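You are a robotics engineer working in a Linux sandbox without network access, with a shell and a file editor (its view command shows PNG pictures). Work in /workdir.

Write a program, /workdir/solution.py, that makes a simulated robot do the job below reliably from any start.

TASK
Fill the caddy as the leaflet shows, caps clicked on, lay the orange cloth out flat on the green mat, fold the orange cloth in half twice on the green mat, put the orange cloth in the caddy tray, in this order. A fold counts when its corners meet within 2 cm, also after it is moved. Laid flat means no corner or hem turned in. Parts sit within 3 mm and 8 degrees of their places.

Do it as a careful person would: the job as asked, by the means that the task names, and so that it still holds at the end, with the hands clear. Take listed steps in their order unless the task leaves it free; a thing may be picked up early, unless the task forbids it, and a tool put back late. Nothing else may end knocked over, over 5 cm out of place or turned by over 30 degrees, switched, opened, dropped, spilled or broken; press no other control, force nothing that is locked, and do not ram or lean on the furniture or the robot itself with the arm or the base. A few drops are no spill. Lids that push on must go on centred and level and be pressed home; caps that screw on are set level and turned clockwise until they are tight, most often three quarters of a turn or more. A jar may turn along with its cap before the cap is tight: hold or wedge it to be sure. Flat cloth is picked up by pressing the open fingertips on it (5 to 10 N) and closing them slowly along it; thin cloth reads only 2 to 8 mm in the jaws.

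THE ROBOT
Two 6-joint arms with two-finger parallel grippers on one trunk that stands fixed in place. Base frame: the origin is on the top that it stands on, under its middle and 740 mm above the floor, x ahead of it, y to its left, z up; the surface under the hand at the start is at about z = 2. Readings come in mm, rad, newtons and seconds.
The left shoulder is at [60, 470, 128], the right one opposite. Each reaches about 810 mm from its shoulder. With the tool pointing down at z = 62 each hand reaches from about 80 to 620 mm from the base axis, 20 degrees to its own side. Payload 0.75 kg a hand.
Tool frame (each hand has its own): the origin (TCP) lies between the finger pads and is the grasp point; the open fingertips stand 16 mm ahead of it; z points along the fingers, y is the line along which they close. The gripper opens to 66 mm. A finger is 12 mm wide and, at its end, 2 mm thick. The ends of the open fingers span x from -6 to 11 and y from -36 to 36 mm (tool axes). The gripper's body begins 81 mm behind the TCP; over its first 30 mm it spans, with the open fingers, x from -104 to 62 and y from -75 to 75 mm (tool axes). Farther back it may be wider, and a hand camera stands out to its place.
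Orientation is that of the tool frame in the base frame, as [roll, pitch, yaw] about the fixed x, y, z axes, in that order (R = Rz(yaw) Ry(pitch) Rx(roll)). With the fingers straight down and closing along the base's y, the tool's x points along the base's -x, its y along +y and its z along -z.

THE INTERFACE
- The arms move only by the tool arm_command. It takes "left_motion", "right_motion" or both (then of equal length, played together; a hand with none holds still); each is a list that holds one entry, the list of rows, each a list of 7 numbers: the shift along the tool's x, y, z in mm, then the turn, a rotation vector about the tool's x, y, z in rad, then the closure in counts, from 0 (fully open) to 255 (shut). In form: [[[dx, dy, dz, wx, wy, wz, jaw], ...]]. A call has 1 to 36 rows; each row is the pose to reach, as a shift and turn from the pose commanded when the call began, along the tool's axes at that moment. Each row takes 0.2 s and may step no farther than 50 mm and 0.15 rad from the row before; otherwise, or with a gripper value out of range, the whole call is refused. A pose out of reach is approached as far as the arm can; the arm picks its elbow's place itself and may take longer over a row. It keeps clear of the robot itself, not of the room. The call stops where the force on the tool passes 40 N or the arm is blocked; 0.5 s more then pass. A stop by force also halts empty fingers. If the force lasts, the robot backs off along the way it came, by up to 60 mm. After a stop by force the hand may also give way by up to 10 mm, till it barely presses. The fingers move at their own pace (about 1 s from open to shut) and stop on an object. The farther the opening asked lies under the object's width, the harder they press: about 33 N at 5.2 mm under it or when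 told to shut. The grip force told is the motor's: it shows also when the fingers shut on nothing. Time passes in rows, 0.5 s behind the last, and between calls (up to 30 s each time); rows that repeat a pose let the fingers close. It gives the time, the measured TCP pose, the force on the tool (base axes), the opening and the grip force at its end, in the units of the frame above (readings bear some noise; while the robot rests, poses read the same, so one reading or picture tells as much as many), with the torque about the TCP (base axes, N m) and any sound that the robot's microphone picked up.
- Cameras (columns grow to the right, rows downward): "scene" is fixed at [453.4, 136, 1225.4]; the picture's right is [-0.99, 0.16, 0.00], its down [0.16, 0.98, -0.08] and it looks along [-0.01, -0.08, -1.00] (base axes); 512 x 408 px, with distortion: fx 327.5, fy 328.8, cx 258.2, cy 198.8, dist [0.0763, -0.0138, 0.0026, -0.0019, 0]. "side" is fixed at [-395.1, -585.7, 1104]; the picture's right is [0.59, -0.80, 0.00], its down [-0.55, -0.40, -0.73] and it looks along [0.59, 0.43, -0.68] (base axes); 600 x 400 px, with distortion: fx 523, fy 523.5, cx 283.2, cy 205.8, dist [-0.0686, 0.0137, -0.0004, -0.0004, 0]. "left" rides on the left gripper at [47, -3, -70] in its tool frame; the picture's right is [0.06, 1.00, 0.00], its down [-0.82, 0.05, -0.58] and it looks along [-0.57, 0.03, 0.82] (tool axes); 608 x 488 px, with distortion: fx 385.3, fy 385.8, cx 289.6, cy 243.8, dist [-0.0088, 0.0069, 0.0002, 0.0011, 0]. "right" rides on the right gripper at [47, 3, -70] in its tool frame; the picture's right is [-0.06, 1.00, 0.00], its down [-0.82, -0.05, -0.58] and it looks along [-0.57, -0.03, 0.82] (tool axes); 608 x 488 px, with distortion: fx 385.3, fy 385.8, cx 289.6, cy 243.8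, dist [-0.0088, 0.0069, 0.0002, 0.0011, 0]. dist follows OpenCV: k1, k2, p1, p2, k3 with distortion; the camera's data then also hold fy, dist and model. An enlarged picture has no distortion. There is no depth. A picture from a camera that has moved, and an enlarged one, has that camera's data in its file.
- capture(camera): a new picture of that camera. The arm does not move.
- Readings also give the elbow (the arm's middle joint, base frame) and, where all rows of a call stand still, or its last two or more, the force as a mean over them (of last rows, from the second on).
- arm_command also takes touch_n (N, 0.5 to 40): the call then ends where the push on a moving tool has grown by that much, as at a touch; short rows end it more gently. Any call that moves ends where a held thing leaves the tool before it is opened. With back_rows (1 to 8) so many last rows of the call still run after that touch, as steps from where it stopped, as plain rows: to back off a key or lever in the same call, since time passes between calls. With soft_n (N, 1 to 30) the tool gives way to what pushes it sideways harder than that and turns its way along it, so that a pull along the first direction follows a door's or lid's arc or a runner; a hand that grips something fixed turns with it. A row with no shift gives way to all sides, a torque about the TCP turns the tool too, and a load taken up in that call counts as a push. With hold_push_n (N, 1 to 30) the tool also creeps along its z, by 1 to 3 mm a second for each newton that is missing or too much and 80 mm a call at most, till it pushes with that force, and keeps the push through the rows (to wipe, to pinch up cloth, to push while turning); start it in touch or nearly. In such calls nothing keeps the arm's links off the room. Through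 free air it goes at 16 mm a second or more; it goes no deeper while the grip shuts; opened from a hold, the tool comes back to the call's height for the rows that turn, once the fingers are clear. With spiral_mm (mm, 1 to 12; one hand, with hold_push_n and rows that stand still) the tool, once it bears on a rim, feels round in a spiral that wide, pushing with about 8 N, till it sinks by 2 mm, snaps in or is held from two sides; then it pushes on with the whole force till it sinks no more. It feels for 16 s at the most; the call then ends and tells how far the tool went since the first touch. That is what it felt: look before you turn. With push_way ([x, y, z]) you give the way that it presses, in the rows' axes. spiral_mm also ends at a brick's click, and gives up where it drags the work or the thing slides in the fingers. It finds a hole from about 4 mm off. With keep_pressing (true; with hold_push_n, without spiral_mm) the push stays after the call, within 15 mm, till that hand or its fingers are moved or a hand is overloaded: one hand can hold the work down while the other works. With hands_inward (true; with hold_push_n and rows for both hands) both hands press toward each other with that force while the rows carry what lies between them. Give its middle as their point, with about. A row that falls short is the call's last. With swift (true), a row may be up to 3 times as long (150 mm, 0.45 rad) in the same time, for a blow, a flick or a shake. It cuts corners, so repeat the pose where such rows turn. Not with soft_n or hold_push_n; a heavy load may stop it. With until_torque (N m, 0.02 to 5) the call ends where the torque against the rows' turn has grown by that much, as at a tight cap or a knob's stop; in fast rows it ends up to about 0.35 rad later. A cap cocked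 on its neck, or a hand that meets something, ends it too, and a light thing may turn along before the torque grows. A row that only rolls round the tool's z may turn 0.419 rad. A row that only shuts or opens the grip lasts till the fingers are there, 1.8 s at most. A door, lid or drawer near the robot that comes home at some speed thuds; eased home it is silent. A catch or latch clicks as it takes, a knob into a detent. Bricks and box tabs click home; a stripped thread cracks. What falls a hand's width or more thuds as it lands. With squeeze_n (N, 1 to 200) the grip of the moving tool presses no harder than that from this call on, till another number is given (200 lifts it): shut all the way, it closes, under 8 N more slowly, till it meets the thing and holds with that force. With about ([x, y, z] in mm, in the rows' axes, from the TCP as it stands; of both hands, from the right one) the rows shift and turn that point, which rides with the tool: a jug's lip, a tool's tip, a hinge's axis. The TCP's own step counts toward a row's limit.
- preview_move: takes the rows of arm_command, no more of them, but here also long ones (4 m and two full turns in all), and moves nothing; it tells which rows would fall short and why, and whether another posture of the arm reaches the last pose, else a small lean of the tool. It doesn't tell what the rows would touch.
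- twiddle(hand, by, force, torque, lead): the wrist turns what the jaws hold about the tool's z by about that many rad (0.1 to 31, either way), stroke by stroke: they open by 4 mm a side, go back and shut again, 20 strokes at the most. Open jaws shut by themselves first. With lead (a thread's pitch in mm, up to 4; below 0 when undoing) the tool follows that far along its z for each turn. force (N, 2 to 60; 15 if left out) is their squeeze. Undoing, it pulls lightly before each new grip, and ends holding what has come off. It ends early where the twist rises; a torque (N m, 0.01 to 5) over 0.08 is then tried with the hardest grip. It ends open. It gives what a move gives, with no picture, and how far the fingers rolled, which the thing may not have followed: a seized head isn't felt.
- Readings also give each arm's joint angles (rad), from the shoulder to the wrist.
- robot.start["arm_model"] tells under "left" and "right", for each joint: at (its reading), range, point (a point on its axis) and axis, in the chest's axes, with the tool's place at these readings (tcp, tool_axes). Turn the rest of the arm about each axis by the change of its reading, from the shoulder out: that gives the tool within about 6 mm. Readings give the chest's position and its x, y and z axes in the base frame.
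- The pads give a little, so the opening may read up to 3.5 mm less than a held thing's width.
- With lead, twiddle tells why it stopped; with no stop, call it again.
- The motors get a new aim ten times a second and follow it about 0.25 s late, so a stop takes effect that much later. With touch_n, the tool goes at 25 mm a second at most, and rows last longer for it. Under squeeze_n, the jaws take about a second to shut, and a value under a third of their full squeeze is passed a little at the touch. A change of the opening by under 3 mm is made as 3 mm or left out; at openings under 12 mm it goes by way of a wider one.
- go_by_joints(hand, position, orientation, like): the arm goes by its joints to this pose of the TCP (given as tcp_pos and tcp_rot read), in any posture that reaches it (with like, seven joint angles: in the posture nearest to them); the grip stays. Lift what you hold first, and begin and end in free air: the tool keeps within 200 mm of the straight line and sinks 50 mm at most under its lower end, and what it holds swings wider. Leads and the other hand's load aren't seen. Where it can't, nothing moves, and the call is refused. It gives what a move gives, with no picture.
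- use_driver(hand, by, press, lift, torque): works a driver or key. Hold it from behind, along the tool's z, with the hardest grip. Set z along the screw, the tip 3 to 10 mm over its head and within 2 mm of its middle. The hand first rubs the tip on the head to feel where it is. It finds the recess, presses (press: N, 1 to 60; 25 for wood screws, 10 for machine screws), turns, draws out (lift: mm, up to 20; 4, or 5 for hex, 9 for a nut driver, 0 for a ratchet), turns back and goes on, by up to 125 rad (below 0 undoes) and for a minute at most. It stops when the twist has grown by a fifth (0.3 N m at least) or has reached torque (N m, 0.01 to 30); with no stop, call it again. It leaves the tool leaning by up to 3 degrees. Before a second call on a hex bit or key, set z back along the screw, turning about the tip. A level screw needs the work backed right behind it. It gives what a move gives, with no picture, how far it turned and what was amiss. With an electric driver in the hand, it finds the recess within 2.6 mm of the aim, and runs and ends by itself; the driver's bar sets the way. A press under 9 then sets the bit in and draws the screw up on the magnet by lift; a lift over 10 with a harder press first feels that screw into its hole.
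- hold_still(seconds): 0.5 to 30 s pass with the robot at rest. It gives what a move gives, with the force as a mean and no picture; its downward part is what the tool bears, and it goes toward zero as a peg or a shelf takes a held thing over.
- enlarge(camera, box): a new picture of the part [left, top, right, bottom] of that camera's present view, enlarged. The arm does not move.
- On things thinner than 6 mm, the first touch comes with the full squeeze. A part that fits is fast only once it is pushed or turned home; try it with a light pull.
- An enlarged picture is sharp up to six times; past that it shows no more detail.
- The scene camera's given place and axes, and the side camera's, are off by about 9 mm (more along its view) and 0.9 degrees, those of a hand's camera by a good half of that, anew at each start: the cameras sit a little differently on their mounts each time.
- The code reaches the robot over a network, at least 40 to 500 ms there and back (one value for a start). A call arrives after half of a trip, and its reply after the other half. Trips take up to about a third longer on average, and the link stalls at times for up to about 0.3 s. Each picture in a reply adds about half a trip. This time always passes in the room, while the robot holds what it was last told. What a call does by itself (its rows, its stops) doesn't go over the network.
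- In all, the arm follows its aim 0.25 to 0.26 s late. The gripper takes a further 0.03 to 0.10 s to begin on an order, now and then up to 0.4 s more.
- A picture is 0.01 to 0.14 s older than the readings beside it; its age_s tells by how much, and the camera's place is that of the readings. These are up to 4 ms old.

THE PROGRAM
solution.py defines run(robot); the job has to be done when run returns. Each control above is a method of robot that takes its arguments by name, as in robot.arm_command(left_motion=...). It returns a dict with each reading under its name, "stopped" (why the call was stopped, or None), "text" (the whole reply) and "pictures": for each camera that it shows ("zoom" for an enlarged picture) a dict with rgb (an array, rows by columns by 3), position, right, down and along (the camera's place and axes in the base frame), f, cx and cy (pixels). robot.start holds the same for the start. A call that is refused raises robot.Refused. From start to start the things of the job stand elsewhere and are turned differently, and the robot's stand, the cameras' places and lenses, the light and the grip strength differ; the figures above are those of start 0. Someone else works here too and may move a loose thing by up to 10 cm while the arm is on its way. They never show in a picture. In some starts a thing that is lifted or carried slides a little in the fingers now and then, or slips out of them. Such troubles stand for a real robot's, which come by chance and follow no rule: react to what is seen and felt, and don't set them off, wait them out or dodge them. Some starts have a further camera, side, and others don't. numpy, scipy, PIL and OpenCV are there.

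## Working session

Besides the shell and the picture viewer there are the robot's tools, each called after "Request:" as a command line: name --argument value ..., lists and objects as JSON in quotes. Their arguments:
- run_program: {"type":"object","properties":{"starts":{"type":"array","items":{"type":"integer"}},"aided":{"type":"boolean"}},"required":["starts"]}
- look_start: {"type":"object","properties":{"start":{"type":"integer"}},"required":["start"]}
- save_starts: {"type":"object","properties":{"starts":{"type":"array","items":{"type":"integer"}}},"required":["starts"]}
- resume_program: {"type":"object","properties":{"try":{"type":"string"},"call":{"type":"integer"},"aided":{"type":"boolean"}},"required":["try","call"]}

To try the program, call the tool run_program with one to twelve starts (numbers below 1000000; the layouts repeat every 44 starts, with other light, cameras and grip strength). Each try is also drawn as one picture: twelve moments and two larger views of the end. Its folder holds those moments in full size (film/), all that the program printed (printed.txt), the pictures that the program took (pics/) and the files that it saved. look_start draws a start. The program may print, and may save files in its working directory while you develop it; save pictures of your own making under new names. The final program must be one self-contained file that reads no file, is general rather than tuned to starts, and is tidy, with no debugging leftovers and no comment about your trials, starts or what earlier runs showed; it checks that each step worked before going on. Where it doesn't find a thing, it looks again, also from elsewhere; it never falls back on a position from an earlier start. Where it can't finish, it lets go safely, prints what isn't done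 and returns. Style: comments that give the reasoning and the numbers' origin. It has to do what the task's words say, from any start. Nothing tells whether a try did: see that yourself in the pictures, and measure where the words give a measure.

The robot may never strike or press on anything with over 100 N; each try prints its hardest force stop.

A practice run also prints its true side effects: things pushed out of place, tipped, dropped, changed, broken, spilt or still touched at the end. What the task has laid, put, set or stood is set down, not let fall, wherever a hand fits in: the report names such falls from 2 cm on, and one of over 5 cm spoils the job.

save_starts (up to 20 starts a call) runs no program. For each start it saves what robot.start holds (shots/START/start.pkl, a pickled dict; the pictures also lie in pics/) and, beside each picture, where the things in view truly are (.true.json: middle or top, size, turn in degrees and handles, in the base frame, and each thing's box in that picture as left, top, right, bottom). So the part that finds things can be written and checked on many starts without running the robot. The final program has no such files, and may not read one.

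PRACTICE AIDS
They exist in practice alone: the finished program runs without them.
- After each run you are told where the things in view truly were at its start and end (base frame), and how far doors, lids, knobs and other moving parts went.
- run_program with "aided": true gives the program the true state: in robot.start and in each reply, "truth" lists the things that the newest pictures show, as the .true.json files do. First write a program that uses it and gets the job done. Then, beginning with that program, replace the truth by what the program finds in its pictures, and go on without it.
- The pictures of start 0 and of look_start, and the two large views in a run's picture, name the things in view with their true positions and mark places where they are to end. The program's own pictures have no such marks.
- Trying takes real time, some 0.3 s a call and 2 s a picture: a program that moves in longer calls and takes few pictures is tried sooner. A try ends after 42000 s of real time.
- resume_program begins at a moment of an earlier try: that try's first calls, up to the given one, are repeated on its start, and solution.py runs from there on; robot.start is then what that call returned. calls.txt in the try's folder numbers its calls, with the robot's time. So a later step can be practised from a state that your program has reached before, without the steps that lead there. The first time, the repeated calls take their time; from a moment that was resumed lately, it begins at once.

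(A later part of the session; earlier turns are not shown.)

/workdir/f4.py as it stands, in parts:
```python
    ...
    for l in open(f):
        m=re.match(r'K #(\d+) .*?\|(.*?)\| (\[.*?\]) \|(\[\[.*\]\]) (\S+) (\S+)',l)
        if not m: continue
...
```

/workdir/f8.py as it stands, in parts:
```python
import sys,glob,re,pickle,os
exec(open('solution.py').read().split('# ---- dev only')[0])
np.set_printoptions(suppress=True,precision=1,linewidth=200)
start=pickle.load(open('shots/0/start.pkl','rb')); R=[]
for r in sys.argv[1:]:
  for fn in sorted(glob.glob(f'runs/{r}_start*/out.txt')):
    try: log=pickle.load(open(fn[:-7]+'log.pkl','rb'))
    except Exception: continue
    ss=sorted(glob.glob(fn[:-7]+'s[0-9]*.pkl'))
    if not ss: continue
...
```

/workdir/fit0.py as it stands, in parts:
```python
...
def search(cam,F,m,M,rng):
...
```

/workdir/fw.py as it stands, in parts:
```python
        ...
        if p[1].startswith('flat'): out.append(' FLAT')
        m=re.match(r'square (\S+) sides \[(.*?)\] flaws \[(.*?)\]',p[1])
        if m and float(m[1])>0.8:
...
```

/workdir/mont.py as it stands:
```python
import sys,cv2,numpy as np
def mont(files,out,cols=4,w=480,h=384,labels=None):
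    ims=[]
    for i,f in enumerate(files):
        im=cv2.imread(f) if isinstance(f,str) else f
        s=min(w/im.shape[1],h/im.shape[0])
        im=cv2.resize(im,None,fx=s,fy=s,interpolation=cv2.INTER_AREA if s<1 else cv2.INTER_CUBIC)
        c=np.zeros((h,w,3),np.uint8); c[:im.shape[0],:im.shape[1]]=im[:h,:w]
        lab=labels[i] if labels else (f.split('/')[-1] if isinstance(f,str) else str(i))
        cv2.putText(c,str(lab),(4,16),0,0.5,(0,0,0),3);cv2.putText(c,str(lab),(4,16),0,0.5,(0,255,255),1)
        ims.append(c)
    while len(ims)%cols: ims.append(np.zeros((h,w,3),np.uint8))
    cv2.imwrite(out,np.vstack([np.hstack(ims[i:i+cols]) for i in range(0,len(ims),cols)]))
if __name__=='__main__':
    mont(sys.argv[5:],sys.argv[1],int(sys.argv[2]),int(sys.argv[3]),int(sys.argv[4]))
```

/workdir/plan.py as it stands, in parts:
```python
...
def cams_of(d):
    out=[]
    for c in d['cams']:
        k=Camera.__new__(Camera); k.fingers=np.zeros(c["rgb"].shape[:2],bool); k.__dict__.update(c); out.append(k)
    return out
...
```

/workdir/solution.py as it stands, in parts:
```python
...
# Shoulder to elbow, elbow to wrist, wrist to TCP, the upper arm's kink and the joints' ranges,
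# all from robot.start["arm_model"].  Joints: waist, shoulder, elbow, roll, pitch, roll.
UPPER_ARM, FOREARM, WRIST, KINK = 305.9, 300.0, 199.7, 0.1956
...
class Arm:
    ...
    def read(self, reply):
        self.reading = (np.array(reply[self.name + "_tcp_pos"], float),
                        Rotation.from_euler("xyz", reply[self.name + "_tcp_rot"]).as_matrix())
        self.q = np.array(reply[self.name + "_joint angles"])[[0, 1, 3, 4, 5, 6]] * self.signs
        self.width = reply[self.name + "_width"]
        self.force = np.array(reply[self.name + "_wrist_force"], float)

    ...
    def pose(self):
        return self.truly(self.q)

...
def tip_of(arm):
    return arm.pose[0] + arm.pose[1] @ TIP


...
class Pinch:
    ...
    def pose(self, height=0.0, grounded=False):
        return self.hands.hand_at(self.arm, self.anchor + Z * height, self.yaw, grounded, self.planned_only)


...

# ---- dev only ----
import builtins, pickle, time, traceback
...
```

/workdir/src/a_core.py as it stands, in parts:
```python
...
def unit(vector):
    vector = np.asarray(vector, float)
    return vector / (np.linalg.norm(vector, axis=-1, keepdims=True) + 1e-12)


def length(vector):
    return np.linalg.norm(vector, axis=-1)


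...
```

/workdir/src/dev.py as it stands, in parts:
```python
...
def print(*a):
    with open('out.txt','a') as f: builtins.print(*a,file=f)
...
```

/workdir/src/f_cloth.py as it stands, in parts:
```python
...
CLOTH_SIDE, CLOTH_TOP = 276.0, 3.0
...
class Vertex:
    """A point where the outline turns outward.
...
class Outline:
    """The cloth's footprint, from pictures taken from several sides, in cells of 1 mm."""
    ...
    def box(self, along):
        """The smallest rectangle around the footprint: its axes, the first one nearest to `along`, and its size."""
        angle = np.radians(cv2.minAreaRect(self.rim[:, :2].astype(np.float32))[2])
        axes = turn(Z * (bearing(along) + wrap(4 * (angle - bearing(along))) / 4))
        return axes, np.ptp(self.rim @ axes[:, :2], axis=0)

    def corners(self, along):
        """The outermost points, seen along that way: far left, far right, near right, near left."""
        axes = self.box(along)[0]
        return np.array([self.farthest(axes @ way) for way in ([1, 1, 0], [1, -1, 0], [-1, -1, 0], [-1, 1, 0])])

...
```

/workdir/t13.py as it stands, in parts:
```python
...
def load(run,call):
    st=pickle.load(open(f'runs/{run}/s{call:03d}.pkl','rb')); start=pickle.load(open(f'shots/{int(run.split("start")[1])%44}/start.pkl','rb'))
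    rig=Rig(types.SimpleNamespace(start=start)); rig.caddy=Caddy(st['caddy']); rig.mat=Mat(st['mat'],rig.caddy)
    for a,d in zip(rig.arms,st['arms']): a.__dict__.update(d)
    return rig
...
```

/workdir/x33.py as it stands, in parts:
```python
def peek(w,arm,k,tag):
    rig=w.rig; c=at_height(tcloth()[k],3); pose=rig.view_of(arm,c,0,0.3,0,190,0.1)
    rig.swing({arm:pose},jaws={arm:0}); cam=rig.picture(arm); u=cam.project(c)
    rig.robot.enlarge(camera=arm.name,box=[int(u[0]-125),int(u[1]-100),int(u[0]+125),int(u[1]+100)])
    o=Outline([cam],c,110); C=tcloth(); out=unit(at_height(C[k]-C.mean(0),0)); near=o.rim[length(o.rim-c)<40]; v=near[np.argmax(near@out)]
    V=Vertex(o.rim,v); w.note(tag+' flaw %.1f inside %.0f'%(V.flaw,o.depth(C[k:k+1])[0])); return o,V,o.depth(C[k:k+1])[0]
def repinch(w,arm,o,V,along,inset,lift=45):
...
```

```bash
cd /workdir; cat plan.py | head -30; cat > f10.py <<'E'
from plan import *
import glob
R=[]
for f in sorted(glob.glob('runs/061_start*/o*.pkl')+glob.glob('runs/055_start*/o*.pkl')+glob.glob('runs/054_start*/o*.pkl')):
    d=pickle.load(open(f,'rb'))
    if not d['tag'].startswith(('smooth','rub','flat')): continue
    cams=cams_of(d); o=Outline(cams,d['around'])
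    if o.area<.945*CLOTH_SIDE**2: continue
    cs=o.corners(X); C=d['C']
    for k,c in enumerate(cs):
        t=C[np.argmin(length(C-c))]; fl=Vertex(o.rim,c).flaw; out=o.box(X)[0]@unit([(1,1,0),(1,-1,0),(-1,-1,0),(-1,1,0)][k]); single=[]; tips=[]
        for cam in cams:
            s=Outline([cam],c,70)
            if not s.found or (length(s.cut-c)<36).sum()>3: continue
            near=s.rim[length(s.rim-c)<36]
            if len(near)==0: continue
            p=near[np.argmax(near@out)]; single.append(Vertex(s.rim,p).flaw); tips.append((cam.position,p))
        R.append(dict(f=f[5:-4].replace('_start',':').replace('/o',':'),k=k,j=int(np.argmin(length(C-c))),tag=d['tag'][:5],flaw=fl,single=single,z=t[2],ahead=(t-c)@out,tips=tips,c=c,t=t))
pickle.dump(R,open('f10.pkl','wb'))
for r in R:
    if r['flaw']>1.9 or r['ahead']<-4: print(r['f'],r['j'],r['tag'],'flaw %.1f'%r['flaw'],np.round(r['single'],1),'z %.0f ahead %.0f'%(r['z'],r['ahead']))
E
timeout 550 python3 f10.py | head -120
```

```text
# plan.py RUNPREFIX starts... : plan views of saved outlines (o*.pkl) with true corners -> v/a.png
from off import *
from mont import mont
def cams_of(d):
    out=[]
    for c in d['cams']:
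        k=Camera.__new__(Camera); k.fingers=np.zeros(c["rgb"].shape[:2],bool); k.__dict__.update(c); out.append(k)
    return out
def ortho(cam,mid,half=215,cell=1.,z=3):
    n=int(2*half/cell); g=np.indices((n,n))*cell; P=np.stack([mid[0]+half-g[0],mid[1]+half-g[1],np.full((n,n),z)],-1); u=cam.project(P).astype(np.float32)
    return cv2.remap(cam.rgb[...,::-1],u[...,0],u[...,1],cv2.INTER_LINEAR),(lambda p:(int((mid[1]+half-p[1])/cell),int((mid[0]+half-p[0])/cell)))
def show(f,half=215):
    d=pickle.load(open(f,'rb')); cams=cams_of(d); o=Outline(cams,d['around']); mid=(o.rim.max(0)+o.rim.min(0))/2
    k=int(np.argmax([(orange(ortho(c,mid,half)[0][...,::-1])).sum()*-c.axes[2,2] for c in cams])); im,px=ortho(cams[k],mid,half)
    for p in o.rim[::5]: cv2.circle(im,px(p),0,(255,255,255))
    for i,c in enumerate(d['C']): cv2.circle(im,px(c),4,(255,0,0),1); cv2.putText(im,str(i),px(c+[4,-4,0]),0,.5,(255,0,0),2)
    for a,b in d['marks']: cv2.circle(im,px(a),9,(0,0,255),2)
    return im
if __name__=='__main__':
    ims=[];lab=[]; cols=int(os.environ.get('COLS',6)); skip=int(os.environ.get('SKIP',1))
    for s in sys.argv[2:]:
        fs=sorted(glob.glob(f'runs/{sys.argv[1]}_start{s}/o*.pkl'))[skip:skip+cols]
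        ims+=[show(f) for f in fs]+[np.zeros((9,9,3),np.uint8)]*(cols-len(fs)); lab+=[f'{s} {f[-7:-4]}' for f in fs]+['']*(cols-len(fs))
    w=int(os.environ.get('W',270)); mont(ims,'v/a.png',cols,w,w,lab)
054:1:114 3 smoot flaw 2.7 [2.7 1.8] z 7 ahead 4
054:14:101 0 smoot flaw 3.3 [3.3] z 1 ahead 1
054:2:184 2 smoot flaw 2.7 [1.7] z 1 ahead -0
054:23:170 1 smoot flaw 2.4 [2.3 2.4] z 10 ahead -7
054:23:188 1 smoot flaw 3.7 [2.1 2.  3.9 2.5] z 10 ahead -4
054:23:204 1 smoot flaw 2.1 [2.2 1.9] z 10 ahead -7
054:23:246 1 smoot flaw 3.8 [3.8 2.4 3.8 2.6] z 10 ahead -4
054:3:093 0 smoot flaw 3.7 [3.9] z 1 ahead 4
054:3:142 1 flat flaw 0.6 [1.3] z 7 ahead -4
054:33:105 0 smoot flaw 2.1 [2.1] z 2 ahead 2
054:38:095 2 smoot flaw 4.3 [4.3] z 1 ahead 2
054:38:112 1 smoot flaw 1.6 [1.5 6.1] z 8 ahead -6
054:38:144 1 flat flaw 1.5 [1.4] z 8 ahead -5
055:1:095 0 smoot flaw 3.6 [3.7] z 1 ahead 1
055:22:183 3 smoot flaw 3.1 [5.2 0.3 0.5] z 4 ahead 2
055:22:243 1 smoot flaw 2.1 [2.] z 3 ahead 3
055:22:261 0 smoot flaw 2.1 [1.8 0.7] z 4 ahead 2
055:26:181 1 smoot flaw 3.2 [3.1] z 3 ahead -4
055:26:199 1 smoot flaw 2.0 [3.1 3.1 3.4] z 3 ahead 0
055:26:215 1 smoot flaw 1.9 [2.2] z 3 ahead 1
055:33:108 3 smoot flaw 6.2 [6.4 5.4] z 19 ahead 6
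055:33:122 1 smoot flaw 2.0 [2.] z 3 ahead 3
055:33:137 3 smoot flaw 3.3 [2.3 1.1] z 10 ahead 3
055:35:108 1 smoot flaw 4.5 [4.] z 3 ahead -10
055:35:124 1 smoot flaw 4.4 [4.2 4.4 4.4 4.3] z 3 ahead -7
055:35:124 0 smoot flaw 5.9 [5.9 2.6] z 1 ahead 5
055:35:140 1 smoot flaw 4.1 [4.7] z 3 ahead -11
055:35:185 1 smoot flaw 4.3 [4.6 4.5 4.4 4.5] z 3 ahead -9
055:35:185 0 smoot flaw 1.9 [1.8 1.8 1.5 2.2] z 3 ahead 3
055:35:185 3 smoot flaw 2.4 [5.7 3.6 0.5] z 1 ahead 3
055:35:201 1 smoot flaw 4.6 [2.5 4.5] z 3 ahead -9
055:35:201 0 smoot flaw 2.3 [1.6] z 3 ahead 2
055:35:219 1 smoot flaw 4.8 [5.1 4.9 4.8 5.2] z 3 ahead -8
055:35:219 3 smoot flaw 2.7 [5.4 2.6] z 1 ahead 6
055:35:235 1 smoot flaw 4.6 [4.8 4.5] z 3 ahead -10
055:35:281 3 smoot flaw 2.6 [2.3 0.9] z 2 ahead 2
055:38:146 1 smoot flaw 2.6 [2.9 2.3] z 11 ahead -6
055:38:146 0 smoot flaw 2.2 [0.6] z 5 ahead -3
055:38:146 3 smoot flaw 3.1 [2.5 3.2] z 26 ahead -21
055:38:162 1 smoot flaw 4.3 [2.7 2.1 4.3 2.2] z 11 ahead -5
055:38:162 3 smoot flaw 3.8 [3.1] z 22 ahead -20
055:38:179 1 smoot flaw 2.5 [2.2] z 9 ahead -6
055:38:179 0 smoot flaw 1.1 [1.1] z 5 ahead -4
055:38:179 3 smoot flaw 3.7 [4.2 3.7] z 23 ahead -16
061:46:157 1 flat flaw 1.3 [1.1] z 6 ahead -4
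061:54:300 3 rub 1 flaw 4.7 [4.1 4.5 2.7 4.6] z 3 ahead -9
061:67:311 3 smoot flaw 3.1 [2.4 2.1] z 15 ahead -7
061:67:325 3 smoot flaw 2.8 [2.] z 15 ahead -8
061:67:341 3 rub 0 flaw 2.9 [1.9 3.1 2.1] z 15 ahead -3
061:67:377 3 smoot flaw 2.9 [1.] z 16 ahead -5
061:67:395 3 rub 0 flaw 1.9 [2.2 1.1 1.9 2.2] z 16 ahead -1
061:67:433 3 smoot flaw 2.6 [1.8] z 16 ahead -5
061:67:451 3 rub 0 flaw 2.7 [2.4 1.9 2.6 1.7] z 16 ahead -0
061:67:488 3 smoot flaw 2.3 [1.6] z 16 ahead -5
061:67:506 3 rub 0 flaw 2.7 [2.2 1.8 1.9 1.4] z 15 ahead -1
061:67:545 3 smoot flaw 2.7 [2.1] z 15 ahead -5
061:67:561 3 rub 0 flaw 3.2 [2.3 1.1 1.9 2. ] z 15 ahead -0
061:67:600 3 flat flaw 2.1 [1.8] z 15 ahead -3
061:70:142 1 smoot flaw 3.7 [3.7 3.6 4.4 5.8] z 17 ahead -6
061:70:158 1 smoot flaw 4.1 [3.3] z 16 ahead -14
061:70:176 1 rub 1 flaw 3.8 [3.9 3.8 3.6 4.4] z 15 ahead -6
061:70:176 0 rub 1 flaw 2.2 [0.7] z 8 ahead -5
061:70:213 1 smoot flaw 3.8 [3.8] z 12 ahead -11
061:70:230 1 rub 1 flaw 2.1 [3.4 5.3 2.4 2.6] z 13 ahead -2
061:70:230 0 rub 1 flaw 3.7 [0.6] z 8 ahead -5
061:70:265 1 smoot flaw 2.4 [3.] z 11 ahead -11
061:70:283 0 smoot flaw 2.9 [0.6] z 8 ahead -5
061:70:299 1 flat flaw 1.6 [1.6 6.4] z 12 ahead -11
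061:70:524 3 rub 2 flaw 3.7 [3.8 2.3] z 17 ahead -8
061:70:524 1 rub 2 flaw 2.1 [3.3 2.1] z 10 ahead 1
061:70:604 3 rub 0 flaw 4.4 [4.4 2.3 4.5 1.9] z 17 ahead -4
061:70:604 1 rub 0 flaw 1.8 [0.7] z 8 ahead -5
061:70:665 3 rub 0 flaw 4.1 [4.1 4.1 4.2 4.3] z 11 ahead -6
061:76:121 3 rub 3 flaw 2.1 [2.1] z 3 ahead 2
061:76:160 1 smoot flaw 2.0 [1.8 1.5 2.5 1.7] z 3 ahead 3
061:81:344 1 smoot flaw 4.5 [1.7] z 15 ahead -12
061:81:362 1 rub 1 flaw 2.6 [2.6 2.6 2.5] z 16 ahead 1
061:81:399 1 smoot flaw 2.2 [1.7] z 8 ahead -2
061:81:433 1 smoot flaw 2.0 [1.5] z 9 ahead -2
061:81:451 1 rub 1 flaw 2.2 [3.1 2.9 3.4] z 15 ahead -0
061:84:178 0 smoot flaw 2.2 [0.8] z 5 ahead -2
061:84:229 2 smoot flaw 2.9 [3.5 0.8] z 6 ahead 3
```

```bash
cd /workdir; cat > f11.py <<'E'
import sys,glob,re,pickle,os
exec(open('solution.py').read().split('# ---- dev only')[0])
np.set_printoptions(suppress=True,precision=1,linewidth=200)
start=pickle.load(open('shots/0/start.pkl','rb')); R=[]
for r in sys.argv[1:]:
  for fn in sorted(glob.glob(f'runs/{r}_start*/out.txt')):
    try: log=pickle.load(open(fn[:-7]+'log.pkl','rb'))
    except Exception: continue
    ss=sorted(glob.glob(fn[:-7]+'s[0-9]*.pkl'))
    if not ss: continue
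    st=pickle.load(open(ss[-1],'rb')); arms=[Arm(n,start) for n in('left','right')]
    for a,d in zip(arms,st['arms']): a.errors=d['errors']; a.shoulder=d['shoulder']
    hist=[[] for _ in range(4)]; done=False; strokes=0; pend={}
    for l in open(fn):
        m=re.match(r'K #(\d+) .*?\|(.*?)\| (\[.*?\]) \|(\[\[.*\]\]) (\S+)',l)
        if not m: continue
        tag=m[2].split()[0]; C=np.array(eval(m[4]),float); n=int(m[1])
        if tag=='shut':
            strokes=0; done=False
            for a in arms:
                if a.name+'_motion' not in log[n-1]['kw']: continue
                a.read(log[n-1]); d=C-tip_of(a); j=np.argmin(length(d)); loc=d[j]@a.pose[1]
                if length(d[j])<60: hist[j].append('%s%.1f(%.0f,%.0f,z%.0f)'%(a.name[0],a.width,abs(loc[1]),abs(loc[0]),C[j,2]))
        if tag=='stroked': strokes+=1
        if tag in('square',) and strokes>=1 and float(m[5])>.95 and not done:
            done=True
            # in-plane shortfall of each corner against the parallelogram of the other three is noisy; use diagonals
            for j in range(4): R.append((fn[5:-8].replace('_start',':'),n,j,C[j,2],hist[j],re.search(r'flaws \[(.*?)\]',m[2])[1].split()[int(np.argmax([C[j]@w for w in([1,1,0],[1,-1,0],[-1,-1,0],[-1,1,0])]-np.array([C.mean(0)@w for w in([1,1,0],[1,-1,0],[-1,-1,0],[-1,1,0])])))]))
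            hist=[['^'] for _ in range(4)]
for j in((1,3),(0,2)):
    S=[x for x in R if x[2] in j and len([h for h in x[4] if h!='^'])]; print(j,len(S),'raised',sum(x[3]>=8 for x in S),'unpinched',[int(x[3]) for x in R if x[2] in j and not x[4]])
    for x in sorted(S,key=lambda x:-x[3]):
        if j==(1,3) or x[3]>5: print('  ',x[0],x[1],'c%d z%.0f f%s'%(x[2],x[3],x[5]),' '.join(x[4]))
E
python3 f11.py 051 053 054 055 061 | cut -c1-170 | head -100
```

```text
(1, 3) 83 raised 17 unpinched [12, 3, 11, 3, 3]
   055:38 146 c3 z26 f3.1 l1.9(21,14,z16) r1.5(3,13,z15)
   055:33 108 c3 z19 f6.2 l1.8(4,18,z4)
   061:70 158 c1 z16 f4.1 r1.4(21,21,z12) r2.6(1,16,z3)
   061:67 311 c3 z15 f3.1 l1.5(18,10,z3) r1.9(12,7,z10)
   061:81 344 c1 z15 f4.5 ^ r1.8(0,11,z2)
   051:38 332 c1 z13 f4.5 r4.0(19,20,z1)
   061:82 236 c1 z12 f0.8 r5.0(27,5,z1) r2.3(11,24,z19) r2.0(15,4,z10)
   055:26 181 c3 z11 f1.3 l0.0(15,30,z3)
   061:84 245 c3 z11 f0.5 ^ r0.0(39,6,z10) r1.8(20,8,z16)
   054:23 170 c1 z10 f2.4 r1.8(14,5,z22)
   054:33 121 c3 z10 f0.9 l1.7(15,20,z4)
   055:1 111 c1 z10 f1.3 r3.5(32,8,z4)
   061:70 524 c1 z10 f2.1 ^ r1.7(20,5,z10)
   061:84 150 c3 z10 f1. l0.9(1,13,z7) r1.8(13,14,z3)
   053:38 107 c1 z9 f0.8 r4.6(27,5,z1)
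   054:33 121 c1 z8 f0.9 r7.6(12,21,z1)
   054:38 112 c1 z8 f1.6 r3.4(26,3,z7)
   051:19 110 c1 z7 f0.8 r1.8(14,19,z1)
   051:9 110 c3 z7 f0.7 l1.7(13,14,z1)
   054:1 114 c3 z7 f2.7 l1.8(1,12,z12)
   054:10 188 c1 z7 f1.3 r3.5(5,30,z4)
   054:3 109 c1 z7 f0.9 r1.9(15,20,z18)
   061:70 158 c3 z7 f1.2 l2.3(25,11,z1) l2.0(22,17,z3)
   061:75 236 c1 z7 f1.5 r2.7(19,16,z13) r2.7(11,16,z24) r2.0(9,19,z14)
   061:46 157 c1 z6 f1.3 r2.9(30,24,z12)
   051:38 332 c3 z5 f0.4 l1.9(10,21,z1) l1.8(11,19,z3) l1.6(13,11,z1)
   051:9 110 c1 z5 f1.1 r6.0(17,15,z1)
   053:19 153 c3 z5 f0.6 r1.9(9,14,z11) r1.8(1,15,z17)
   053:38 107 c3 z5 f1.2 l1.8(12,17,z1)
   055:10 247 c1 z5 f0.6 l9.8(3,11,z23) l2.0(12,14,z3) r2.0(1,16,z6)
   051:22 108 c3 z4 f0.9 l1.6(5,13,z0)
   054:10 188 c3 z4 f0.7 r6.6(29,17,z5) l1.6(11,9,z3) l2.0(13,11,z3)
   054:38 112 c3 z4 f1.2 l1.8(12,14,z3)
   055:1 111 c3 z4 f1.2 l1.8(13,15,z1)
   055:22 166 c3 z4 f0.8 l3.5(17,5,z1) l1.8(11,19,z1)
   061:46 157 c3 z4 f1.2 l3.1(30,9,z1)
   061:67 311 c1 z4 f1.1 r6.3(27,3,z1) r6.3(16,12,z14)
   061:81 113 c1 z4 f0.8 r5.5(27,2,z1)
   061:81 344 c3 z4 f0.4 ^ l1.8(7,19,z1)
   051:14 141 c1 z3 f0.9 r2.1(9,22,z7) r1.8(12,11,z3)
   051:19 110 c3 z3 f1.3 l1.8(9,17,z1)
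   051:22 108 c1 z3 f0.5 r5.8(22,6,z1)
   053:22 303 c1 z3 f1.4 r2.1(28,10,z6) r1.8(27,12,z1) r5.1(19,13,z1) r5.1(19,18,z1) r5.0(28,37,z14) r6.1(15,5,z1)
   053:22 303 c3 z3 f0.8 l1.8(10,12,z2)
   054:1 114 c1 z3 f0.9 r4.8(28,9,z8)
   054:14 117 c1 z3 f1.3 r0.0(15,1,z28)
   054:14 117 c3 z3 f1. l1.8(12,15,z1)
   054:2 200 c1 z3 f0.8 r5.8(28,2,z7)
   054:2 200 c3 z3 f0.6 l1.4(13,22,z8) l5.8(11,13,z2)
   054:22 153 c1 z3 f1. r1.9(17,10,z1) r4.5(8,13,z1)
   054:22 153 c3 z3 f0.6 l0.0(1,26,z1)
   054:23 170 c3 z3 f0.5 l1.8(14,14,z3) r2.3(15,17,z3)
   054:3 109 c3 z3 f1.2 l1.9(11,19,z3)
   055:10 247 c3 z3 f1.1 r9.4(34,22,z2) r2.3(16,32,z3) r2.0(44,15,z26)
   055:22 166 c1 z3 f1.4 r6.2(21,9,z11) r1.8(14,12,z3)
   055:22 261 c1 z3 f1.1 ^ r1.8(14,15,z3)
   055:23 172 c1 z3 f0.8 r2.9(19,1,z20) l1.8(13,15,z3)
   055:23 172 c3 z3 f0.6 r1.8(2,22,z7)
   055:26 181 c1 z3 f3.2 r6.6(14,17,z14) r3.1(26,6,z12) r8.2(26,27,z3)
   055:3 107 c1 z3 f1.2 r2.9(17,10,z1)
   055:3 107 c3 z3 f1.3 l1.9(12,18,z2)
   055:33 108 c1 z3 f1.5 r1.5(24,2,z15)
   055:35 108 c1 z3 f4.5 r6.6(33,6,z8)
   055:35 108 c3 z3 f0.8 l1.8(3,28,z1)
   055:35 201 c3 z3 f0.4 ^ r2.6(13,14,z1)
   055:9 116 c1 z3 f0.4 r6.7(17,19,z2)
   055:9 116 c3 z3 f1.2 l1.7(13,18,z1)
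   061:46 313 c1 z3 f0.8 ^ r6.7(3,19,z8) r1.8(12,10,z3)
   061:46 313 c3 z3 f0.6 ^ l1.7(12,28,z1)
   061:54 300 c1 z3 f0.4 r1.8(13,13,z3) r2.9(27,9,z3) l1.8(1,3,z15)
   061:54 300 c3 z3 f4.7 r5.0(36,20,z2) l3.6(26,9,z2) l2.2(51,1,z1) r4.0(10,18,z3) r1.8(13,12,z3)
   061:66 144 c1 z3 f1.1 r2.5(29,7,z12) r2.2(13,12,z3)
   061:66 278 c3 z3 f0.5 ^ r1.7(11,13,z3)
   061:74 166 c1 z3 f0.6 r7.4(23,6,z13) r1.8(13,12,z3)
   061:74 166 c3 z3 f0.8 l0.0(5,15,z1)
   061:75 236 c3 z3 f0.5 l2.0(12,20,z3)
   061:75 329 c1 z3 f0.7 ^ r2.0(13,17,z3)
   061:76 121 c1 z3 f1.6 r8.0(19,9,z16)
   061:76 121 c3 z3 f2.1 l1.8(14,16,z1)
   061:81 113 c3 z3 f0.6 l2.1(0,14,z0) l3.9(14,11,z3)
   061:82 236 c3 z3 f0.9 l0.0(8,18,z33) l3.0(28,14,z12) l6.9(20,16,z1)
   061:82 573 c1 z3 f1. ^ l1.7(14,10,z12) r5.3(14,13,z3) r2.0(14,14,z3)
   061:82 573 c3 z3 f1.3 ^ l1.7(6,3,z1) l7.9(3,6,z13)
(0, 2) 71 raised 6 unpinched [3, 5, 8, 8, 3, 8, 3, 3, 4, 3, 5, 5, 7, 3, 3, 8, 3, 3]
   061:75 236 c2 z15 f0.8 r2.0(2,15,z2) l8.5(3,4,z3) r8.3(8,17,z23)
   051:22 108 c0 z12 f1.1 r1.6(1,17,z15)
   054:22 153 c2 z11 f1. r3.7(10,13,z2)
   055:1 111 c2 z10 f0.6 r1.8(8,2,z2)
   061:70 158 c0 z9 f0.6 r1.7(10,22,z14)
   061:46 313 c0 z8 f0.9 ^ l6.1(16,5,z3)
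   053:22 303 c2 z7 f0.4 r1.8(22,29,z2) r1.4(24,15,z1)
   055:23 172 c2 z7 f1.3 l1.8(7,4,z11) l1.8(6,30,z8)
   055:9 116 c0 z7 f0.9 r1.9(12,14,z2)
   061:46 157 c0 z7 f0.6 r4.8(15,16,z2)
   061:75 236 c0 z7 f1.4 l1.8(41,33,z13)
   053:19 153 c0 z6 f0.6 r0.0(16,22,z1)
   054:10 188 c2 z6 f0.3 r2.3(28,28,z3)
   055:33 108 c0 z6 f0.4 r2.0(10,22,z2)
   061:75 329 c0 z6 f0.8 ^ l2.1(12,16,z2)
```

```bash
cd /workdir && cat mk.sh && wc -l src/*.py
```

```text
#!/bin/bash
# usage: mk.sh xN.py  -> solution.py (dev build)
cat src/[a-z]_*.py src/dev.py src/devc.py src/devk.py "$@" > solution.py && python3 -c "import ast;ast.parse(open('solution.py').read())"
   310 src/a_core.py
   347 src/b_sight.py
   289 src/c_rig.py
   315 src/d_parts.py
    76 src/dev.py
    18 src/devc.py
    34 src/devk.py
   444 src/e_caddy.py
   722 src/f_cloth.py
   258 src/g_fold.py
    68 src/h_main.py
  2881 total
```

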